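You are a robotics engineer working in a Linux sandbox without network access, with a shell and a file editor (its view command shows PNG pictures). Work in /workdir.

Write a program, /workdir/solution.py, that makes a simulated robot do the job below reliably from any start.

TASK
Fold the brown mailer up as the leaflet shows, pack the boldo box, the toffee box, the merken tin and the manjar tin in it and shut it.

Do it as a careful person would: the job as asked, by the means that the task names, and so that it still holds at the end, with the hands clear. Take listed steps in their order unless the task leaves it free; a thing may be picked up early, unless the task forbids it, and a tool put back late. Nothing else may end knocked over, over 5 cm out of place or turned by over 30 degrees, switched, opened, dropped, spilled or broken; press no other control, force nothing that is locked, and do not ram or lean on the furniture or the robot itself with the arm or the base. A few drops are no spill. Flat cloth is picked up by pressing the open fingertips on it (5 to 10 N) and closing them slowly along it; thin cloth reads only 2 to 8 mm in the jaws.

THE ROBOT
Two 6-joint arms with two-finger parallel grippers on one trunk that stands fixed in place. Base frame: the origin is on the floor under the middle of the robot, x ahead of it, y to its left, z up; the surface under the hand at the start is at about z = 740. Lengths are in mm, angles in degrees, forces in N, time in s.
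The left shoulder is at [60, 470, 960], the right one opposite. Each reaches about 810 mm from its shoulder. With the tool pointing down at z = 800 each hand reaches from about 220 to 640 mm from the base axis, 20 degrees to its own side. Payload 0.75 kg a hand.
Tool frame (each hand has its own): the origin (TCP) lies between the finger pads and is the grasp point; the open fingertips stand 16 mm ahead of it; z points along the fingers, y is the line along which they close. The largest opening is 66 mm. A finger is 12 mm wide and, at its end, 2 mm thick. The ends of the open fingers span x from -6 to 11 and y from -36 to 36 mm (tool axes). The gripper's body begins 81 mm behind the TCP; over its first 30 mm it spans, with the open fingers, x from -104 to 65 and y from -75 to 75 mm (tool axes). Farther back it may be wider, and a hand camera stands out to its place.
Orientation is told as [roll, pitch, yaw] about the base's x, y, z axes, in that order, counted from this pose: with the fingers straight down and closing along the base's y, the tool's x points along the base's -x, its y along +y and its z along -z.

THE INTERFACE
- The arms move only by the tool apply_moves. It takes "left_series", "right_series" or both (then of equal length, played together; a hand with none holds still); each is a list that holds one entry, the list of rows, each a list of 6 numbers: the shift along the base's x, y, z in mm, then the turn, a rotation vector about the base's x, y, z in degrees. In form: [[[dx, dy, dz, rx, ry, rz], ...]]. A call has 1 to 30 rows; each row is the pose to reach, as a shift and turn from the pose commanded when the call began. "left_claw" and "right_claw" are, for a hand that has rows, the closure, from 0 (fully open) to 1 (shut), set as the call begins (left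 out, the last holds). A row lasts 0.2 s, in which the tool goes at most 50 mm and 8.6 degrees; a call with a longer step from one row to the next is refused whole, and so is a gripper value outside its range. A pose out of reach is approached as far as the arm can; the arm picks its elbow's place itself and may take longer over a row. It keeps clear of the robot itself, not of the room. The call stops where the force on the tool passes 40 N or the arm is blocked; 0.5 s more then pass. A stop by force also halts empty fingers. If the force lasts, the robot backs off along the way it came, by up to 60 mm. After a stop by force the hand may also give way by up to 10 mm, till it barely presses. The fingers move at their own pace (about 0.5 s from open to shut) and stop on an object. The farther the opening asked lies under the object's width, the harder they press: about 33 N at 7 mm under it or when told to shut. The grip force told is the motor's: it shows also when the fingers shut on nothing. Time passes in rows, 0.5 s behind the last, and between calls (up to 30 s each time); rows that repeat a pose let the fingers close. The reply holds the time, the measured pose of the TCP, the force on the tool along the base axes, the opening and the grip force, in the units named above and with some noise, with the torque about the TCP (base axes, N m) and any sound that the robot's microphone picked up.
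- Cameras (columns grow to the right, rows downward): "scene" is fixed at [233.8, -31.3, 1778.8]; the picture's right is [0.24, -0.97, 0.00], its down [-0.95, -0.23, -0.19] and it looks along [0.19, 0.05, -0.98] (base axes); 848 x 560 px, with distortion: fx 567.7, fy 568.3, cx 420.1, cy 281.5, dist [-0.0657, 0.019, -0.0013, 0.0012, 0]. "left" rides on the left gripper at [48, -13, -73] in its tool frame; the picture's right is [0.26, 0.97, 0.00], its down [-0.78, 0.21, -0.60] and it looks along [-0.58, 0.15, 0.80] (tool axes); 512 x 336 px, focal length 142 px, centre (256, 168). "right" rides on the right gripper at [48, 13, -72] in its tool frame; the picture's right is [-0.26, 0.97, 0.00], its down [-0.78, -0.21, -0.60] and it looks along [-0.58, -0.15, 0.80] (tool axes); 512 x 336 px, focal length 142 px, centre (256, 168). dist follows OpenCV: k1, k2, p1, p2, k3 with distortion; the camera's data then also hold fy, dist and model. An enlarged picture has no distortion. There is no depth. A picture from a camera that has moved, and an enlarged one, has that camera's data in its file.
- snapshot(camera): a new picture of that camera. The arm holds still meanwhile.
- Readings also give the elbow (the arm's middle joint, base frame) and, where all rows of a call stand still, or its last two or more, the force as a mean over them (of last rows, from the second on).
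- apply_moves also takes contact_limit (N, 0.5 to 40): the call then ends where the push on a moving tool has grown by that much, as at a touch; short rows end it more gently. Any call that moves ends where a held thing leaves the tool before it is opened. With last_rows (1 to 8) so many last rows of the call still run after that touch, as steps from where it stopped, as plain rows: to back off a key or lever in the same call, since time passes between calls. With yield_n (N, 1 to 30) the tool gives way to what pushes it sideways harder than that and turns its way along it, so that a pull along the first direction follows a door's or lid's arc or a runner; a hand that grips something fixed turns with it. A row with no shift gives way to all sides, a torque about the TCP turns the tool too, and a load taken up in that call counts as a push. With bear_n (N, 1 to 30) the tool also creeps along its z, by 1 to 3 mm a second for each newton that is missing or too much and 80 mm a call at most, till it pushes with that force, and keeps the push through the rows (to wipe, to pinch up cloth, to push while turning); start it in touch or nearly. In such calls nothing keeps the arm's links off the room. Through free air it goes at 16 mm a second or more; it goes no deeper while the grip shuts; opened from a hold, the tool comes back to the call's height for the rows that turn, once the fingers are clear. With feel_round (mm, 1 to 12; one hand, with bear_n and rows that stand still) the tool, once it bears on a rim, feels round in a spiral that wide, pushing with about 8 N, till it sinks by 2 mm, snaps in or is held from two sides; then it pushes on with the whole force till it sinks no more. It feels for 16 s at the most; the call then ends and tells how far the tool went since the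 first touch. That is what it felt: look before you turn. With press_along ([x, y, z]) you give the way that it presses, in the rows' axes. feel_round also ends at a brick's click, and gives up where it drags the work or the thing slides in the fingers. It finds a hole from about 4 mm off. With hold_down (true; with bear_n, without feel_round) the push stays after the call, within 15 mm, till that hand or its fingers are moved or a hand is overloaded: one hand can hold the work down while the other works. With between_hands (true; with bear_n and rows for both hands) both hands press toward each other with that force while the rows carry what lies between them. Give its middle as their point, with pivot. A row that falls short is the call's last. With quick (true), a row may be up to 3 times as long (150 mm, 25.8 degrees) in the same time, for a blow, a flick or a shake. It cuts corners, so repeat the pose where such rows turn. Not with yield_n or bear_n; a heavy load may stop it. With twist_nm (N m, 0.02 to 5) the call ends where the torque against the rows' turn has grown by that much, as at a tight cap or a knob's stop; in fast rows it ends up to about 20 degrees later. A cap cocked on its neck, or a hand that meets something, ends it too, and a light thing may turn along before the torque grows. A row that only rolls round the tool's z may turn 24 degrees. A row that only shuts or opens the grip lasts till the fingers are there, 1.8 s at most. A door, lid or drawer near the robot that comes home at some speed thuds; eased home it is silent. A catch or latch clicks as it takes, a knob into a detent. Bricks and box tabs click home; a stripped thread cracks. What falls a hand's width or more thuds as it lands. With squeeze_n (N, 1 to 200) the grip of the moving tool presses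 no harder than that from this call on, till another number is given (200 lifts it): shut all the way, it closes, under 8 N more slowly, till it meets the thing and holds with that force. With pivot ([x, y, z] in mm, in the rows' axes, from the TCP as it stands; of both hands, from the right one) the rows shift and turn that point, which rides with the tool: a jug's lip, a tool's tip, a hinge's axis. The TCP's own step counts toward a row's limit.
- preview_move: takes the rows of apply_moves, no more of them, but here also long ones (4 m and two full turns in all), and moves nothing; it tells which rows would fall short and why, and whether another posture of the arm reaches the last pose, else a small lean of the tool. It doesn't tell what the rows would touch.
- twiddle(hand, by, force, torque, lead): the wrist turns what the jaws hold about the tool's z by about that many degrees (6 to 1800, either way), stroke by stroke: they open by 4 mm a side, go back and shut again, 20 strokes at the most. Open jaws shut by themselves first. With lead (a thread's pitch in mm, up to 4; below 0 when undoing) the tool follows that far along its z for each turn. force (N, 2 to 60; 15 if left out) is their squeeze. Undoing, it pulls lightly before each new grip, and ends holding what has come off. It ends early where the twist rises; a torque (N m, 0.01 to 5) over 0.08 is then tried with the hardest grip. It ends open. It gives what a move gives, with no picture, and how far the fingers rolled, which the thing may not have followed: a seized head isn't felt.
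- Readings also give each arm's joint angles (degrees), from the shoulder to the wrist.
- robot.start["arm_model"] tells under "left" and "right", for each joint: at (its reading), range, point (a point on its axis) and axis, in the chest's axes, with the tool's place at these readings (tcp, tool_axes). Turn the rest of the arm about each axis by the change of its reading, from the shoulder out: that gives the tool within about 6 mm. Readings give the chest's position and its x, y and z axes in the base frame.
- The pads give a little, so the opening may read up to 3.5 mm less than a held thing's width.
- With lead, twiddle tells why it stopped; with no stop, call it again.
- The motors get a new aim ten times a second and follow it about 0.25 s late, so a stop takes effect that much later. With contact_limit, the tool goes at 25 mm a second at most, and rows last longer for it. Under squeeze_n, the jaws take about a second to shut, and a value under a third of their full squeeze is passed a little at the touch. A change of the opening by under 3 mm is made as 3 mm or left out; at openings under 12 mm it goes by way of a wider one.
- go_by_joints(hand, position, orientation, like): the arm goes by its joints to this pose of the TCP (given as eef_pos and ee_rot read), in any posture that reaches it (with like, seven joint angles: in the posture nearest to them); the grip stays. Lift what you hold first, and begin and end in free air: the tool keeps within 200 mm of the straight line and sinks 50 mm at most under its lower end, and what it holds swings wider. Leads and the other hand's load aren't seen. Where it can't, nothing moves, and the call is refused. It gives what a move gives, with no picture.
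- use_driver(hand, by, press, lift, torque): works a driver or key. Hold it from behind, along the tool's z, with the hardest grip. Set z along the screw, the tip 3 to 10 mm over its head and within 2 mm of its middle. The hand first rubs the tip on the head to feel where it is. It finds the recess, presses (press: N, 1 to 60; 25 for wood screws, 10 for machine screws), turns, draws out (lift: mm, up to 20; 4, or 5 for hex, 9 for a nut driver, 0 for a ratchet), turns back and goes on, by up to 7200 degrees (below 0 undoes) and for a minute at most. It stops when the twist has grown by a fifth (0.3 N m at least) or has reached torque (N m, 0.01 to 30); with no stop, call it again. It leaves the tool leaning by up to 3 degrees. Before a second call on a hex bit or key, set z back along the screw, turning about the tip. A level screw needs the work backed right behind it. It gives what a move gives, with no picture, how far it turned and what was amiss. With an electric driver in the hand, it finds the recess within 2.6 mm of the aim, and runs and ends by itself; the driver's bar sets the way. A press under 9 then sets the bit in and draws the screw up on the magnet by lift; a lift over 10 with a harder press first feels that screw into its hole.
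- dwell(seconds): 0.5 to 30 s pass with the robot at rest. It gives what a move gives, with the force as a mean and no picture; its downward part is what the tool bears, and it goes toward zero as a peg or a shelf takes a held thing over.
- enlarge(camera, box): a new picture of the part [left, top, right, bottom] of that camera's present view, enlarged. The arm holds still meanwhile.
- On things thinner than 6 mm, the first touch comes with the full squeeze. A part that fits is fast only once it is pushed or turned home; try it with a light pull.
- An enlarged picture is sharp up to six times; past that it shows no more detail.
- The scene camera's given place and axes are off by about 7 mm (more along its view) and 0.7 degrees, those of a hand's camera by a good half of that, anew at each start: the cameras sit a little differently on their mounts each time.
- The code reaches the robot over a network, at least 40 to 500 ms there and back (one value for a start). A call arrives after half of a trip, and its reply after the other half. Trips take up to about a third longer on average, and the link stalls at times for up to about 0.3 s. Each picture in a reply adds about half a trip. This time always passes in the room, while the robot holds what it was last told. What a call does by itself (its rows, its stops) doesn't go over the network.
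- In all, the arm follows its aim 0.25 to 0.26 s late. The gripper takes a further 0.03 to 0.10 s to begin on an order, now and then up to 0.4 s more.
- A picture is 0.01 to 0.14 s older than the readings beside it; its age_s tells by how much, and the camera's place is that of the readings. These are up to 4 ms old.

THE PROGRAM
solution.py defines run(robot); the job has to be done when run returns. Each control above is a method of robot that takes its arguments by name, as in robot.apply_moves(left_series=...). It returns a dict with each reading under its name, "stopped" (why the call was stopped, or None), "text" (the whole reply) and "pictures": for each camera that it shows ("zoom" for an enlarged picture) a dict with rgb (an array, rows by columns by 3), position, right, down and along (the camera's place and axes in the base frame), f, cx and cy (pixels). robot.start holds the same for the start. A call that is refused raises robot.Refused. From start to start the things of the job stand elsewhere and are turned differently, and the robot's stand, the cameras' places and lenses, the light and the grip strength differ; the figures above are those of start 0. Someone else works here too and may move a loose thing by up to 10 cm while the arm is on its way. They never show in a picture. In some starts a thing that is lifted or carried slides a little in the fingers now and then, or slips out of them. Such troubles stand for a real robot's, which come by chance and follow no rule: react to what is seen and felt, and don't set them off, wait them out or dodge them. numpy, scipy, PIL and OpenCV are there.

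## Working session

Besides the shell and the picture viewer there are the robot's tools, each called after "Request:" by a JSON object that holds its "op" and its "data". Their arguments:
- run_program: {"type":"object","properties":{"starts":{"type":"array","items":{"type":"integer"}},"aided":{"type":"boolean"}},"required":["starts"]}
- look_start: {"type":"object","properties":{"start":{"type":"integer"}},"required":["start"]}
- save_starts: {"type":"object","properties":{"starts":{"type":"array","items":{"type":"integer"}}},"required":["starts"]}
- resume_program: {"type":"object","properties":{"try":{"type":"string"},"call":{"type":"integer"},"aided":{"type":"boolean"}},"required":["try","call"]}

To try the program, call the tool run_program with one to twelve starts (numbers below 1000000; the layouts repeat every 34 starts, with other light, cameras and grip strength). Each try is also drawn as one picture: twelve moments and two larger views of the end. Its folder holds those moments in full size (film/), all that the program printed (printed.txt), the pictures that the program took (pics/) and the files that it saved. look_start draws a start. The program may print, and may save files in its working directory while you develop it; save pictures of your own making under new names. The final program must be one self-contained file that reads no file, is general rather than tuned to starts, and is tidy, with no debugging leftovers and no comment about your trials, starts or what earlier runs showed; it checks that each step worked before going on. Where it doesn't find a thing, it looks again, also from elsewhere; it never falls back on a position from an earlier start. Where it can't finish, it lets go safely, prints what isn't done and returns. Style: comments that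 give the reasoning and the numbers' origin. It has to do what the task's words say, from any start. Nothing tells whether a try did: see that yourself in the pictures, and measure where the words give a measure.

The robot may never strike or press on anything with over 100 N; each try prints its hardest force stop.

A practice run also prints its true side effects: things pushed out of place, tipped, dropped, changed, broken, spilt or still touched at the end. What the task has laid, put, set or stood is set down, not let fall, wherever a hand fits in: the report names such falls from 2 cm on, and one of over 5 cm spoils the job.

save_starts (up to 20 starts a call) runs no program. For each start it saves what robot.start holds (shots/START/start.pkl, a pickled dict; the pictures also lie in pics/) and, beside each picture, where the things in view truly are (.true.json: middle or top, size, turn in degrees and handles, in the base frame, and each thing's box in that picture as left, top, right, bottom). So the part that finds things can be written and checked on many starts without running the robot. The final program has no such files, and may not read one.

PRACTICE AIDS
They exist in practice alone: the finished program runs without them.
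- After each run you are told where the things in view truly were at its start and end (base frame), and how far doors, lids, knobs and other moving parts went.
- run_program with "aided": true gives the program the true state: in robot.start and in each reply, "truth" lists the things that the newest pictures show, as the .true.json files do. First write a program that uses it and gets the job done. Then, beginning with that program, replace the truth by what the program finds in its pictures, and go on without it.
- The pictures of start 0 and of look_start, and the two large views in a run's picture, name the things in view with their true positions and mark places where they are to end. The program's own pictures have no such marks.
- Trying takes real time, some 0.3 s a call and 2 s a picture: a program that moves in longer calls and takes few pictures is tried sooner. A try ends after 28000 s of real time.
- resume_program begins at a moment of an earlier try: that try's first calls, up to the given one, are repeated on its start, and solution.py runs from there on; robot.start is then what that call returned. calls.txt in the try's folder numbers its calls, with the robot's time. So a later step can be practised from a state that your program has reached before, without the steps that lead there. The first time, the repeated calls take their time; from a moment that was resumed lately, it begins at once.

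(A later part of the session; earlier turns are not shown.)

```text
truly, at the start (base frame, mm): brown mailer middle [359.0, -94.0, 741.0], turned -60.0 degrees; boldo box middle [315.0, 292.0, 755.0], turned 10.0 degrees; brown mailer inside top [363.0, -92.0, 743.0], turned -60.0 degrees; toffee box middle [426.0, 164.0, 751.0], turned -170.0 degrees; merken tin middle [311.0, -391.0, 755.0], turned -29.0 degrees; manjar tin middle [578.0, -286.0, 755.0], turned -179.0 degrees; brown mailer right inner wall middle [458.0, -266.0, 741.0], turned to 0.0 degrees (shut 90.0, open 0.0); brown mailer left back ear middle [371.0, 57.0, 741.0], turned to 0.0 degrees (shut 90.0, open 0.0); brown mailer left outer wall middle [293.0, 22.0, 741.0], turned to -0.0 degrees (shut 90.0, open 0.0); brown mailer left wall top middle [277.0, 50.0, 741.0], turned to 0.0 degrees (shut 90.0, open 0.0); brown mailer right wall top middle [442.0, -238.0, 741.0], turned to 0.0 degrees (shut 90.0, open 0.0); brown mailer left inner wall middle [261.0, 78.0, 741.0], turned to 0.0 degrees (shut 90.0, open 0.0); brown mailer right outer wall middle [425.0, -209.0, 741.0], turned to -0.0 degrees (shut 90.0, open 0.0); brown mailer right front ear middle [348.0, -244.0, 741.0], turned to -0.0 degrees (shut 90.0, open 0.0); brown mailer left lid wing middle [451.0, 90.0, 741.0], turned to 0.0 degrees (shut 90.0, open 0.0); brown mailer back wall middle [434.0, -51.0, 741.0], turned to -0.0 degrees (shut 90.0, open 0.0)
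truly, at the end (base frame, mm): brown mailer middle [392.0, -6.0, 741.0], turned -90.0 degrees; boldo box middle [537.0, 455.0, 755.0], turned 10.0 degrees; brown mailer inside top [396.0, -6.0, 743.0], turned -90.0 degrees; toffee box middle [478.0, 365.0, 751.0], turned -170.0 degrees; merken tin middle [543.0, -459.0, 755.0], turned -32.0 degrees; manjar tin middle [479.0, -372.0, 755.0], turned -179.0 degrees; brown mailer right lid wing middle [478.0, -120.0, 852.0], turned to 0.0 degrees (shut 90.0, open 0.0); brown mailer left lid wing middle [479.0, 107.0, 852.0], turned to 0.1 degrees (shut 90.0, open 0.0); brown mailer right front ear middle [353.0, -111.0, 774.0], turned to 78.7 degrees (shut 90.0, open 0.0); brown mailer left front ear middle [354.0, 99.0, 774.0], turned to 78.3 degrees (shut 90.0, open 0.0); brown mailer tuck flap middle [500.0, -7.0, 929.0], turned to -0.0 degrees (shut 90.0, open 0.0); brown mailer right back ear middle [432.0, -109.0, 775.0], turned to 82.2 degrees (shut 90.0, open 0.0); brown mailer left inner wall middle [393.0, 189.0, 755.0], turned to 0.8 degrees (shut 90.0, open 0.0); brown mailer left back ear middle [433.0, 98.0, 775.0], turned to 80.7 degrees (shut 90.0, open 0.0); brown mailer right wall top middle [391.0, -172.0, 742.0], turned to -0.1 degrees (shut 90.0, open 0.0); brown mailer right inner wall middle [391.0, -204.0, 742.0], turned to 0.0 degrees (shut 90.0, open 0.0)
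truly, parts that move: brown mailer right inner wall turns from 90 (shut) to 0 (open) degrees: 0 at the start, 0 to 0.7 on the way, 0 at the end; brown mailer left back ear turns from 90 (shut) to 0 (open) degrees: 0 at the start, -1.5 to 135.9 on the way, 80.7 at the end; brown mailer left outer wall turns from 90 (shut) to 0 (open) degrees: -0 at the start, -0.8 to 6.6 on the way, 4.4 at the end; brown mailer left wall top turns from 90 (shut) to 0 (open) degrees: 0 at the start, -0.5 to 46.1 on the way, 21.8 at the end; brown mailer right wall top turns from 90 (shut) to 0 (open) degrees: 0 at the start, -0.6 to 0 on the way, -0.1 at the end; brown mailer left inner wall turns from 90 (shut) to 0 (open) degrees: 0 at the start, 0 to 14.3 on the way, 0.8 at the end; brown mailer right outer wall turns from 90 (shut) to 0 (open) degrees: -0 at the start, -0 to 1 on the way, 0 at the end; brown mailer right front ear turns from 90 (shut) to 0 (open) degrees: -0 at the start, -1.3 to 132.5 on the way, 78.7 at the end
folding the left inner wall: the finger slides off the edge; looking again
folding the left inner wall: the finger slides off the edge; looking again
folding the left inner wall: the finger slides off the edge; looking again
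Not done: the left wall, and all after it (folding the left inner wall did not work in 4 tries).

start 21: the program ran to its end; ended at 1870 s after 844 calls; force stops 0; side effects: none; picture: runs/094_start21/film.png
truly, at the start (base frame, mm): brown mailer middle [313.0, 46.0, 741.0], turned -64.0 degrees; boldo box middle [422.0, 344.0, 755.0], turned 102.0 degrees; brown mailer inside top [317.0, 48.0, 743.0], turned -64.0 degrees; toffee box middle [598.0, 285.0, 751.0], turned 72.0 degrees; merken tin middle [279.0, -195.0, 755.0], turned -168.0 degrees; manjar tin middle [440.0, -180.0, 755.0], turned 162.0 degrees; brown mailer right outer wall middle [372.0, -73.0, 741.0], turned to -0.0 degrees (shut 90.0, open 0.0); brown mailer right wall top middle [387.0, -102.0, 741.0], turned to 0.0 degrees (shut 90.0, open 0.0); brown mailer right front ear middle [293.0, -103.0, 741.0], turned to -0.0 degrees (shut 90.0, open 0.0); brown mailer right inner wall middle [401.0, -131.0, 741.0], turned to 0.0 degrees (shut 90.0, open 0.0); brown mailer right back ear middle [445.0, -28.0, 741.0], turned to 0.0 degrees (shut 90.0, open 0.0); brown mailer left back ear middle [334.0, 196.0, 741.0], turned to 0.0 degrees (shut 90.0, open 0.0); brown mailer front wall middle [236.0, 8.0, 741.0], turned to 0.0 degrees (shut 90.0, open 0.0); brown mailer left lid wing middle [416.0, 224.0, 741.0], turned to 0.0 degrees (shut 90.0, open 0.0); brown mailer back wall middle [391.0, 84.0, 741.0], turned to -0.0 degrees (shut 90.0, open 0.0); brown mailer left outer wall middle [254.0, 165.0, 741.0], turned to -0.0 degrees (shut 90.0, open 0.0)
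truly, at the end (base frame, mm): brown mailer middle [387.0, -2.0, 741.0], turned -89.0 degrees; boldo box middle [383.0, 18.0, 758.0], turned 2.0 degrees; brown mailer right wall top middle [389.0, -102.0, 801.0], turned to 81.2 degrees (shut 90.0, open 0.0); brown mailer left wall top middle [385.0, 99.0, 801.0], turned to 85.9 degrees (shut 90.0, open 0.0); brown mailer right lid wing middle [389.0, -92.0, 777.0], turned to 93.2 degrees (shut 90.0, open 0.0); brown mailer right outer wall middle [389.0, -105.0, 771.0], turned to 89.6 degrees (shut 90.0, open 0.0); brown mailer right inner wall middle [389.0, -98.0, 773.0], turned to 98.1 degrees (shut 90.0, open 0.0); brown mailer right front ear middle [357.0, -102.0, 770.0], turned to 89.5 degrees (shut 90.0, open 0.0); brown mailer left lid wing middle [386.0, 90.0, 777.0], turned to 90.1 degrees (shut 90.0, open 0.0); brown mailer left outer wall middle [385.0, 102.0, 771.0], turned to 89.5 degrees (shut 90.0, open 0.0); brown mailer right back ear middle [420.0, -101.0, 769.0], turned to 89.5 degrees (shut 90.0, open 0.0); brown mailer left inner wall middle [385.0, 95.0, 772.0], turned to 93.4 degrees (shut 90.0, open 0.0); brown mailer left front ear middle [353.0, 98.0, 770.0], turned to 89.5 degrees (shut 90.0, open 0.0); brown mailer lid middle [387.0, -2.0, 798.0], turned to 91.1 degrees (shut 90.0, open 0.0); brown mailer front wall middle [330.0, -3.0, 771.0], turned to 89.1 degrees (shut 90.0, open 0.0); brown mailer tuck flap middle [333.0, -3.0, 770.0], turned to 88.5 degrees (shut 90.0, open 0.0)
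truly, parts that move: brown mailer right outer wall turns from 90 (shut) to 0 (open) degrees: -0 at the start, -0 to 89.9 on the way, 89.6 at the end; brown mailer right wall top turns from 90 (shut) to 0 (open) degrees: 0 at the start, -0.2 to 134 on the way, 81.2 at the end; brown mailer right front ear turns from 90 (shut) to 0 (open) degrees: -0 at the start, -1.3 to 133.3 on the way, 89.5 at the end; brown mailer right inner wall turns from 90 (shut) to 0 (open) degrees: 0 at the start, 0 to 108.2 on the way, 98.1 at the end; brown mailer right back ear turns from 90 (shut) to 0 (open) degrees: 0 at the start, -1.2 to 139.1 on the way, 89.5 at the end; brown mailer left back ear turns from 90 (shut) to 0 (open) degrees: 0 at the start, -1 to 138.5 on the way, 89.5 at the end; brown mailer front wall turns from 90 (shut) to 0 (open) degrees: 0 at the start, -0.6 to 136.6 on the way, 89.1 at the end; brown mailer left lid wing turns from 90 (shut) to 0 (open) degrees: 0 at the start, 0 to 150.7 on the way, 90.1 at the end
The mailer is folded, packed and shut.

start 24: the program ran to its end; ended at 1815 s after 879 calls; force stops 0; side effects: none; picture: runs/094_start24/film.png
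truly, at the start (base frame, mm): brown mailer middle [285.0, 55.0, 741.0], turned -95.0 degrees; boldo box middle [410.0, 296.0, 755.0], turned -17.0 degrees; brown mailer inside top [289.0, 54.0, 743.0], turned -95.0 degrees; toffee box middle [626.0, 300.0, 751.0], turned -101.0 degrees; merken tin middle [410.0, -136.0, 755.0], turned 73.0 degrees; manjar tin middle [459.0, -279.0, 755.0], turned -92.0 degrees; brown mailer left back ear middle [380.0, 172.0, 741.0], turned to 0.0 degrees (shut 90.0, open 0.0); brown mailer left outer wall middle [296.0, 187.0, 741.0], turned to -0.0 degrees (shut 90.0, open 0.0); brown mailer left wall top middle [299.0, 220.0, 741.0], turned to 0.0 degrees (shut 90.0, open 0.0); brown mailer left lid wing middle [465.0, 154.0, 741.0], turned to 0.0 degrees (shut 90.0, open 0.0); brown mailer left inner wall middle [302.0, 252.0, 741.0], turned to 0.0 degrees (shut 90.0, open 0.0); brown mailer back wall middle [371.0, 48.0, 741.0], turned to -0.0 degrees (shut 90.0, open 0.0); brown mailer left front ear middle [211.0, 186.0, 741.0], turned to -0.0 degrees (shut 90.0, open 0.0); brown mailer lid middle [455.0, 40.0, 741.0], turned to -0.0 degrees (shut 90.0, open 0.0); brown mailer right wall top middle [271.0, -111.0, 741.0], turned to 0.0 degrees (shut 90.0, open 0.0); brown mailer right back ear middle [359.0, -77.0, 741.0], turned to 0.0 degrees (shut 90.0, open 0.0)
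truly, at the end (base frame, mm): brown mailer middle [394.0, -4.0, 741.0], turned -86.0 degrees; boldo box middle [397.0, 15.0, 758.0], turned -178.0 degrees; brown mailer right wall top middle [401.0, -104.0, 801.0], turned to 81.4 degrees (shut 90.0, open 0.0); brown mailer left wall top middle [387.0, 96.0, 801.0], turned to 85.2 degrees (shut 90.0, open 0.0); brown mailer right lid wing middle [401.0, -95.0, 776.0], turned to 91.6 degrees (shut 90.0, open 0.0); brown mailer right outer wall middle [401.0, -107.0, 771.0], turned to 89.6 degrees (shut 90.0, open 0.0); brown mailer right front ear middle [369.0, -106.0, 770.0], turned to 89.5 degrees (shut 90.0, open 0.0); brown mailer right inner wall middle [401.0, -100.0, 773.0], turned to 97.8 degrees (shut 90.0, open 0.0); brown mailer left lid wing middle [388.0, 89.0, 777.0], turned to 89.2 degrees (shut 90.0, open 0.0); brown mailer left outer wall middle [387.0, 100.0, 771.0], turned to 89.5 degrees (shut 90.0, open 0.0); brown mailer left inner wall middle [387.0, 93.0, 772.0], turned to 94.1 degrees (shut 90.0, open 0.0); brown mailer left front ear middle [355.0, 94.0, 770.0], turned to 89.5 degrees (shut 90.0, open 0.0); brown mailer lid middle [394.0, -4.0, 798.0], turned to 91.1 degrees (shut 90.0, open 0.0); brown mailer front wall middle [337.0, -7.0, 771.0], turned to 89.1 degrees (shut 90.0, open 0.0); brown mailer tuck flap middle [340.0, -7.0, 770.0], turned to 88.4 degrees (shut 90.0, open 0.0); brown mailer back wall middle [450.0, 0.0, 771.0], turned to 91.3 degrees (shut 90.0, open 0.0)
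truly, parts that move: brown mailer left back ear turns from 90 (shut) to 0 (open) degrees: 0 at the start, -0.9 to 139.4 on the way, 89.5 at the end; brown mailer left outer wall turns from 90 (shut) to 0 (open) degrees: -0 at the start, -0.8 to 90 on the way, 89.5 at the end; brown mailer left wall top turns from 90 (shut) to 0 (open) degrees: 0 at the start, -0.4 to 132.9 on the way, 85.2 at the end; brown mailer left lid wing turns from 90 (shut) to 0 (open) degrees: 0 at the start, 0 to 149.3 on the way, 89.2 at the end; brown mailer left inner wall turns from 90 (shut) to 0 (open) degrees: 0 at the start, 0 to 101.9 on the way, 94.1 at the end; brown mailer back wall turns from 90 (shut) to 0 (open) degrees: -0 at the start, -0 to 136.6 on the way, 91.3 at the end; brown mailer left front ear turns from 90 (shut) to 0 (open) degrees: -0 at the start, -0.2 to 132.5 on the way, 89.5 at the end; brown mailer lid turns from 90 (shut) to 0 (open) degrees: -0 at the start, -0.8 to 91.1 on the way, 91.1 at the end
The mailer is folded, packed and shut.

start 26: the program ran to its end; ended at 1229 s after 585 calls; force stops 0; side effects: none; picture: runs/094_start26/film.png
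truly, at the start (base frame, mm): brown mailer middle [357.0, -134.0, 741.0], turned -116.0 degrees; boldo box middle [329.0, 123.0, 755.0], turned -15.0 degrees; brown mailer inside top [361.0, -135.0, 743.0], turned -116.0 degrees; toffee box middle [536.0, 183.0, 751.0], turned -137.0 degrees; merken tin middle [711.0, -334.0, 755.0], turned 161.0 degrees; manjar tin middle [495.0, -454.0, 755.0], turned -145.0 degrees; brown mailer right back ear middle [380.0, -283.0, 741.0], turned to 0.0 degrees (shut 90.0, open 0.0); brown mailer right outer wall middle [300.0, -254.0, 741.0], turned to -0.0 degrees (shut 90.0, open 0.0); brown mailer right wall top middle [286.0, -283.0, 741.0], turned to 0.0 degrees (shut 90.0, open 0.0); brown mailer right lid wing middle [463.0, -310.0, 741.0], turned to 0.0 degrees (shut 90.0, open 0.0); brown mailer right inner wall middle [272.0, -312.0, 741.0], turned to 0.0 degrees (shut 90.0, open 0.0); brown mailer back wall middle [435.0, -171.0, 741.0], turned to -0.0 degrees (shut 90.0, open 0.0); brown mailer lid middle [511.0, -207.0, 741.0], turned to -0.0 degrees (shut 90.0, open 0.0); brown mailer right front ear middle [227.0, -210.0, 741.0], turned to -0.0 degrees (shut 90.0, open 0.0); brown mailer front wall middle [280.0, -97.0, 741.0], turned to 0.0 degrees (shut 90.0, open 0.0); brown mailer tuck flap middle [584.0, -242.0, 741.0], turned to -0.0 degrees (shut 90.0, open 0.0)
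truly, at the end (base frame, mm): brown mailer middle [390.0, 4.0, 741.0], turned -90.0 degrees; boldo box middle [539.0, 463.0, 755.0], turned -15.0 degrees; brown mailer inside top [394.0, 4.0, 743.0], turned -90.0 degrees; toffee box middle [478.0, 372.0, 751.0], turned -137.0 degrees; merken tin middle [570.0, -363.0, 755.0], turned 161.0 degrees; manjar tin middle [495.0, -454.0, 755.0], turned -145.0 degrees; brown mailer left lid wing middle [479.0, 118.0, 852.0], turned to 0.0 degrees (shut 90.0, open 0.0); brown mailer right lid wing middle [479.0, -110.0, 852.0], turned to 0.0 degrees (shut 90.0, open 0.0); brown mailer left front ear middle [351.0, 108.0, 774.0], turned to 79.5 degrees (shut 90.0, open 0.0); brown mailer right front ear middle [352.0, -101.0, 774.0], turned to 78.1 degrees (shut 90.0, open 0.0); brown mailer left back ear middle [431.0, 108.0, 775.0], turned to 80.7 degrees (shut 90.0, open 0.0); brown mailer left inner wall middle [390.0, 200.0, 754.0], turned to 0.8 degrees (shut 90.0, open 0.0); brown mailer tuck flap middle [502.0, 4.0, 928.0], turned to -0.0 degrees (shut 90.0, open 0.0); brown mailer right back ear middle [431.0, -99.0, 775.0], turned to 82.1 degrees (shut 90.0, open 0.0); brown mailer left wall top middle [390.0, 170.0, 743.0], turned to 20.4 degrees (shut 90.0, open 0.0); brown mailer left outer wall middle [390.0, 137.0, 742.0], turned to 0.0 degrees (shut 90.0, open 0.0)
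truly, parts that move: brown mailer right back ear turns from 90 (shut) to 0 (open) degrees: 0 at the start, -1.3 to 137.8 on the way, 82.1 at the end; brown mailer right outer wall turns from 90 (shut) to 0 (open) degrees: -0 at the start, -0 to 1 on the way, 0.1 at the end; brown mailer right wall top turns from 90 (shut) to 0 (open) degrees: 0 at the start, -0.4 to 0 on the way, -0.1 at the end; brown mailer right lid wing turns from 90 (shut) to 0 (open) degrees: 0 at the start, 0 to 0.1 on the way, 0 at the end; brown mailer right inner wall turns from 90 (shut) to 0 (open) degrees: 0 at the start, 0 to 0.4 on the way, 0.1 at the end; brown mailer back wall turns from 90 (shut) to 0 (open) degrees: -0 at the start, -0 to 136.7 on the way, 73.6 at the end; brown mailer lid turns from 90 (shut) to 0 (open) degrees: -0 at the start, -0 to 0.8 on the way, 0.1 at the end; brown mailer right front ear turns from 90 (shut) to 0 (open) degrees: -0 at the start, -1.2 to 131.6 on the way, 78.1 at the end
folding the left inner wall: the finger slides off the edge; looking again
folding the left inner wall: the finger slides off the edge; looking again
folding the left inner wall: the finger slides off the edge; looking again
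Not done: the left wall, and all after it (folding the left inner wall did not work in 4 tries).

start 27: the program ran to its end; ended at 1770 s after 874 calls; force stops 0; side effects: none; picture: runs/094_start27/film.png
truly, at the start (base frame, mm): brown mailer middle [233.0, 42.0, 741.0], turned -88.0 degrees; boldo box middle [526.0, 301.0, 755.0], turned -150.0 degrees; brown mailer inside top [237.0, 42.0, 743.0], turned -88.0 degrees; toffee box middle [397.0, 347.0, 751.0], turned 1.0 degrees; merken tin middle [406.0, -156.0, 755.0], turned 93.0 degrees; manjar tin middle [557.0, -126.0, 755.0], turned -8.0 degrees; brown mailer right back ear middle [321.0, -81.0, 741.0], turned to 0.0 degrees (shut 90.0, open 0.0); brown mailer right outer wall middle [237.0, -91.0, 741.0], turned to -0.0 degrees (shut 90.0, open 0.0); brown mailer back wall middle [320.0, 44.0, 741.0], turned to -0.0 degrees (shut 90.0, open 0.0); brown mailer right wall top middle [238.0, -124.0, 741.0], turned to 0.0 degrees (shut 90.0, open 0.0); brown mailer left lid wing middle [401.0, 160.0, 741.0], turned to 0.0 degrees (shut 90.0, open 0.0); brown mailer right lid wing middle [408.0, -67.0, 741.0], turned to 0.0 degrees (shut 90.0, open 0.0); brown mailer right inner wall middle [239.0, -156.0, 741.0], turned to 0.0 degrees (shut 90.0, open 0.0); brown mailer right front ear middle [152.0, -85.0, 741.0], turned to -0.0 degrees (shut 90.0, open 0.0); brown mailer lid middle [404.0, 46.0, 741.0], turned to -0.0 degrees (shut 90.0, open 0.0); brown mailer left back ear middle [315.0, 169.0, 741.0], turned to 0.0 degrees (shut 90.0, open 0.0)
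truly, at the end (base frame, mm): brown mailer middle [393.0, 5.0, 741.0], turned -85.0 degrees; boldo box middle [395.0, 23.0, 758.0], turned -177.0 degrees; brown mailer left wall top middle [384.0, 105.0, 801.0], turned to 82.9 degrees (shut 90.0, open 0.0); brown mailer right wall top middle [401.0, -95.0, 801.0], turned to 82.3 degrees (shut 90.0, open 0.0); brown mailer left lid wing middle [385.0, 96.0, 777.0], turned to 91.9 degrees (shut 90.0, open 0.0); brown mailer left outer wall middle [384.0, 108.0, 771.0], turned to 89.6 degrees (shut 90.0, open 0.0); brown mailer left inner wall middle [385.0, 101.0, 772.0], turned to 96.3 degrees (shut 90.0, open 0.0); brown mailer right lid wing middle [401.0, -86.0, 776.0], turned to 91.5 degrees (shut 90.0, open 0.0); brown mailer right outer wall middle [401.0, -98.0, 771.0], turned to 89.6 degrees (shut 90.0, open 0.0); brown mailer right front ear middle [369.0, -97.0, 770.0], turned to 89.5 degrees (shut 90.0, open 0.0); brown mailer left front ear middle [352.0, 102.0, 770.0], turned to 89.5 degrees (shut 90.0, open 0.0); brown mailer right inner wall middle [401.0, -91.0, 772.0], turned to 97.0 degrees (shut 90.0, open 0.0); brown mailer lid middle [393.0, 5.0, 798.0], turned to 91.1 degrees (shut 90.0, open 0.0); brown mailer front wall middle [336.0, 0.0, 771.0], turned to 89.1 degrees (shut 90.0, open 0.0); brown mailer tuck flap middle [339.0, 0.0, 770.0], turned to 88.4 degrees (shut 90.0, open 0.0); brown mailer back wall middle [448.0, 10.0, 771.0], turned to 91.3 degrees (shut 90.0, open 0.0)
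truly, parts that move: brown mailer right back ear turns from 90 (shut) to 0 (open) degrees: 0 at the start, -1.2 to 137.2 on the way, 89.5 at the end; brown mailer right outer wall turns from 90 (shut) to 0 (open) degrees: -0 at the start, -0 to 89.9 on the way, 89.6 at the end; brown mailer back wall turns from 90 (shut) to 0 (open) degrees: -0 at the start, -0 to 137.6 on the way, 91.3 at the end; brown mailer right wall top turns from 90 (shut) to 0 (open) degrees: 0 at the start, -0.3 to 118.3 on the way, 82.3 at the end; brown mailer left lid wing turns from 90 (shut) to 0 (open) degrees: 0 at the start, 0 to 153.7 on the way, 91.9 at the end; brown mailer right lid wing turns from 90 (shut) to 0 (open) degrees: 0 at the start, 0 to 153 on the way, 91.5 at the end; brown mailer right inner wall turns from 90 (shut) to 0 (open) degrees: 0 at the start, -0.4 to 107.8 on the way, 97 at the end; brown mailer right front ear turns from 90 (shut) to 0 (open) degrees: -0 at the start, -1.2 to 133.1 on the way, 89.5 at the end
folding the front: the wall stayed flat; looking again
The mailer is folded, packed and shut.

start 28: the program ran to its end; ended at 2142 s after 867 calls; force stops 0; side effects: none; picture: runs/094_start28/film.png
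truly, at the start (base frame, mm): brown mailer middle [332.0, 84.0, 741.0], turned -79.0 degrees; boldo box middle [467.0, 410.0, 755.0], turned 126.0 degrees; brown mailer inside top [336.0, 84.0, 743.0], turned -79.0 degrees; toffee box middle [468.0, 322.0, 751.0], turned -8.0 degrees; merken tin middle [422.0, -382.0, 755.0], turned -134.0 degrees; manjar tin middle [646.0, -150.0, 755.0], turned -68.0 degrees; brown mailer right wall top middle [363.0, -79.0, 741.0], turned to 0.0 degrees (shut 90.0, open 0.0); brown mailer right inner wall middle [369.0, -111.0, 741.0], turned to 0.0 degrees (shut 90.0, open 0.0); brown mailer right outer wall middle [357.0, -47.0, 741.0], turned to -0.0 degrees (shut 90.0, open 0.0); brown mailer right front ear middle [272.0, -55.0, 741.0], turned to -0.0 degrees (shut 90.0, open 0.0); brown mailer right back ear middle [439.0, -23.0, 741.0], turned to 0.0 degrees (shut 90.0, open 0.0); brown mailer left lid wing middle [479.0, 227.0, 741.0], turned to 0.0 degrees (shut 90.0, open 0.0); brown mailer left back ear middle [392.0, 222.0, 741.0], turned to 0.0 degrees (shut 90.0, open 0.0); brown mailer front wall middle [248.0, 68.0, 741.0], turned to 0.0 degrees (shut 90.0, open 0.0); brown mailer right lid wing middle [522.0, 4.0, 741.0], turned to 0.0 degrees (shut 90.0, open 0.0); brown mailer back wall middle [417.0, 100.0, 741.0], turned to -0.0 degrees (shut 90.0, open 0.0)
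truly, at the end (base frame, mm): brown mailer middle [394.0, -6.0, 741.0], turned -86.0 degrees; boldo box middle [392.0, 13.0, 758.0], turned 5.0 degrees; brown mailer right wall top middle [401.0, -106.0, 801.0], turned to 81.1 degrees (shut 90.0, open 0.0); brown mailer left wall top middle [388.0, 94.0, 801.0], turned to 83.6 degrees (shut 90.0, open 0.0); brown mailer right lid wing middle [400.0, -98.0, 776.0], turned to 90.9 degrees (shut 90.0, open 0.0); brown mailer right outer wall middle [401.0, -109.0, 771.0], turned to 89.6 degrees (shut 90.0, open 0.0); brown mailer right front ear middle [369.0, -108.0, 770.0], turned to 89.5 degrees (shut 90.0, open 0.0); brown mailer right inner wall middle [400.0, -102.0, 773.0], turned to 98.1 degrees (shut 90.0, open 0.0); brown mailer left lid wing middle [389.0, 85.0, 777.0], turned to 91.2 degrees (shut 90.0, open 0.0); brown mailer left outer wall middle [388.0, 97.0, 771.0], turned to 89.6 degrees (shut 90.0, open 0.0); brown mailer left inner wall middle [388.0, 90.0, 772.0], turned to 95.7 degrees (shut 90.0, open 0.0); brown mailer left front ear middle [356.0, 92.0, 770.0], turned to 89.5 degrees (shut 90.0, open 0.0); brown mailer lid middle [395.0, -6.0, 798.0], turned to 91.1 degrees (shut 90.0, open 0.0); brown mailer front wall middle [337.0, -10.0, 771.0], turned to 89.1 degrees (shut 90.0, open 0.0); brown mailer tuck flap middle [340.0, -9.0, 770.0], turned to 88.5 degrees (shut 90.0, open 0.0); brown mailer back wall middle [450.0, -3.0, 771.0], turned to 91.3 degrees (shut 90.0, open 0.0)
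truly, parts that move: brown mailer right wall top turns from 90 (shut) to 0 (open) degrees: 0 at the start, -0.3 to 134.3 on the way, 81.1 at the end; brown mailer right inner wall turns from 90 (shut) to 0 (open) degrees: 0 at the start, -0.2 to 108 on the way, 98.1 at the end; brown mailer right outer wall turns from 90 (shut) to 0 (open) degrees: -0 at the start, -0 to 89.9 on the way, 89.6 at the end; brown mailer right front ear turns from 90 (shut) to 0 (open) degrees: -0 at the start, -1.3 to 132.1 on the way, 89.5 at the end; brown mailer right back ear turns from 90 (shut) to 0 (open) degrees: 0 at the start, -1.2 to 132.8 on the way, 89.5 at the end; brown mailer left lid wing turns from 90 (shut) to 0 (open) degrees: 0 at the start, 0 to 152.6 on the way, 91.2 at the end; brown mailer left back ear turns from 90 (shut) to 0 (open) degrees: 0 at the start, -1 to 136.4 on the way, 89.5 at the end; brown mailer front wall turns from 90 (shut) to 0 (open) degrees: 0 at the start, -0.1 to 137.1 on the way, 89.1 at the end
The mailer is folded, packed and shut.

start 29: the program ran to its end; ended at 1775 s after 841 calls; force stops 0; side effects: none; picture: runs/094_start29/film.png
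truly, at the start (base frame, mm): brown mailer middle [333.0, 8.0, 741.0], turned -118.0 degrees; boldo box middle [367.0, 314.0, 755.0], turned 50.0 degrees; brown mailer inside top [337.0, 6.0, 743.0], turned -118.0 degrees; toffee box middle [540.0, 295.0, 751.0], turned 151.0 degrees; merken tin middle [611.0, -229.0, 755.0], turned -169.0 degrees; manjar tin middle [433.0, -289.0, 755.0], turned 75.0 degrees; brown mailer right back ear middle [349.0, -142.0, 741.0], turned to 0.0 degrees (shut 90.0, open 0.0); brown mailer right lid wing middle [431.0, -173.0, 741.0], turned to 0.0 degrees (shut 90.0, open 0.0); brown mailer back wall middle [409.0, -32.0, 741.0], turned to -0.0 degrees (shut 90.0, open 0.0); brown mailer lid middle [484.0, -72.0, 741.0], turned to -0.0 degrees (shut 90.0, open 0.0); brown mailer right outer wall middle [271.0, -109.0, 741.0], turned to -0.0 degrees (shut 90.0, open 0.0); brown mailer right wall top middle [255.0, -138.0, 741.0], turned to 0.0 degrees (shut 90.0, open 0.0); brown mailer right inner wall middle [240.0, -167.0, 741.0], turned to 0.0 degrees (shut 90.0, open 0.0); brown mailer tuck flap middle [555.0, -110.0, 741.0], turned to -0.0 degrees (shut 90.0, open 0.0); brown mailer right front ear middle [200.0, -62.0, 741.0], turned to -0.0 degrees (shut 90.0, open 0.0); brown mailer left lid wing middle [538.0, 28.0, 741.0], turned to 0.0 degrees (shut 90.0, open 0.0)
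truly, at the end (base frame, mm): brown mailer middle [394.0, -6.0, 741.0], turned -87.0 degrees; boldo box middle [393.0, 11.0, 758.0], turned 3.0 degrees; brown mailer right wall top middle [399.0, -106.0, 801.0], turned to 82.5 degrees (shut 90.0, open 0.0); brown mailer left wall top middle [388.0, 94.0, 801.0], turned to 83.7 degrees (shut 90.0, open 0.0); brown mailer right lid wing middle [399.0, -98.0, 776.0], turned to 89.0 degrees (shut 90.0, open 0.0); brown mailer right outer wall middle [400.0, -110.0, 771.0], turned to 89.6 degrees (shut 90.0, open 0.0); brown mailer right front ear middle [367.0, -108.0, 770.0], turned to 89.5 degrees (shut 90.0, open 0.0); brown mailer right inner wall middle [399.0, -103.0, 772.0], turned to 96.8 degrees (shut 90.0, open 0.0); brown mailer left lid wing middle [389.0, 85.0, 777.0], turned to 91.5 degrees (shut 90.0, open 0.0); brown mailer left outer wall middle [388.0, 97.0, 771.0], turned to 89.6 degrees (shut 90.0, open 0.0); brown mailer left inner wall middle [389.0, 90.0, 772.0], turned to 95.6 degrees (shut 90.0, open 0.0); brown mailer left front ear middle [356.0, 92.0, 770.0], turned to 89.5 degrees (shut 90.0, open 0.0); brown mailer lid middle [394.0, -6.0, 798.0], turned to 91.1 degrees (shut 90.0, open 0.0); brown mailer front wall middle [337.0, -9.0, 771.0], turned to 89.1 degrees (shut 90.0, open 0.0); brown mailer tuck flap middle [340.0, -9.0, 770.0], turned to 88.4 degrees (shut 90.0, open 0.0); brown mailer back wall middle [450.0, -3.0, 771.0], turned to 91.3 degrees (shut 90.0, open 0.0)
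truly, parts that move: brown mailer right back ear turns from 90 (shut) to 0 (open) degrees: 0 at the start, -1.2 to 137.2 on the way, 89.5 at the end; brown mailer right lid wing turns from 90 (shut) to 0 (open) degrees: 0 at the start, 0 to 147.8 on the way, 89 at the end; brown mailer back wall turns from 90 (shut) to 0 (open) degrees: -0 at the start, -0 to 137.2 on the way, 91.3 at the end; brown mailer lid turns from 90 (shut) to 0 (open) degrees: -0 at the start, -1.1 to 91.1 on the way, 91.1 at the end; brown mailer right outer wall turns from 90 (shut) to 0 (open) degrees: -0 at the start, -0 to 89.9 on the way, 89.6 at the end; brown mailer right wall top turns from 90 (shut) to 0 (open) degrees: 0 at the start, -0.4 to 134.5 on the way, 82.5 at the end; brown mailer right inner wall turns from 90 (shut) to 0 (open) degrees: 0 at the start, -0.5 to 106.1 on the way, 96.8 at the end; brown mailer tuck flap turns from 90 (shut) to 0 (open) degrees: -0 at the start, -2.3 to 114 on the way, 88.4 at the end
The mailer is folded, packed and shut.
```

```bash
cd /workdir; ls; ls tries 2>/dev/null | tail -5; cat dev/l2.sh dev/lg.sh; wc -l src/*.py
```

```text
dev
pics
runs
shots
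solution.py
src
src_old
start0
tmp
#!/bin/bash
# l2.sh RUN from to [regex]
W=${W:-170} /workdir/dev/lg.sh $1 '.' | sed -n "/=== .*$2/,/=== .*$3/p" | sed 's/[LR][fb]ear=[0-9]* *//g; s/array//g' | grep -E "${4:-.}"
#!/bin/bash
# lg.sh RUN [pattern]: compact log
sed 's/  */ /g; s/\[ /[/g; s/ \]/]/g' /workdir/runs/$1*/log.txt | grep -E "${2:-===|LOOK|MISS|PRINT|TRUTH|!|Error|frame}" | cut -c1-${W:-200}
  366 src/p1_base.py
  164 src/p2_model.py
  283 src/p3_vision.py
   81 src/p4_eyes.py
  778 src/p5_job.py
 1672 total
```

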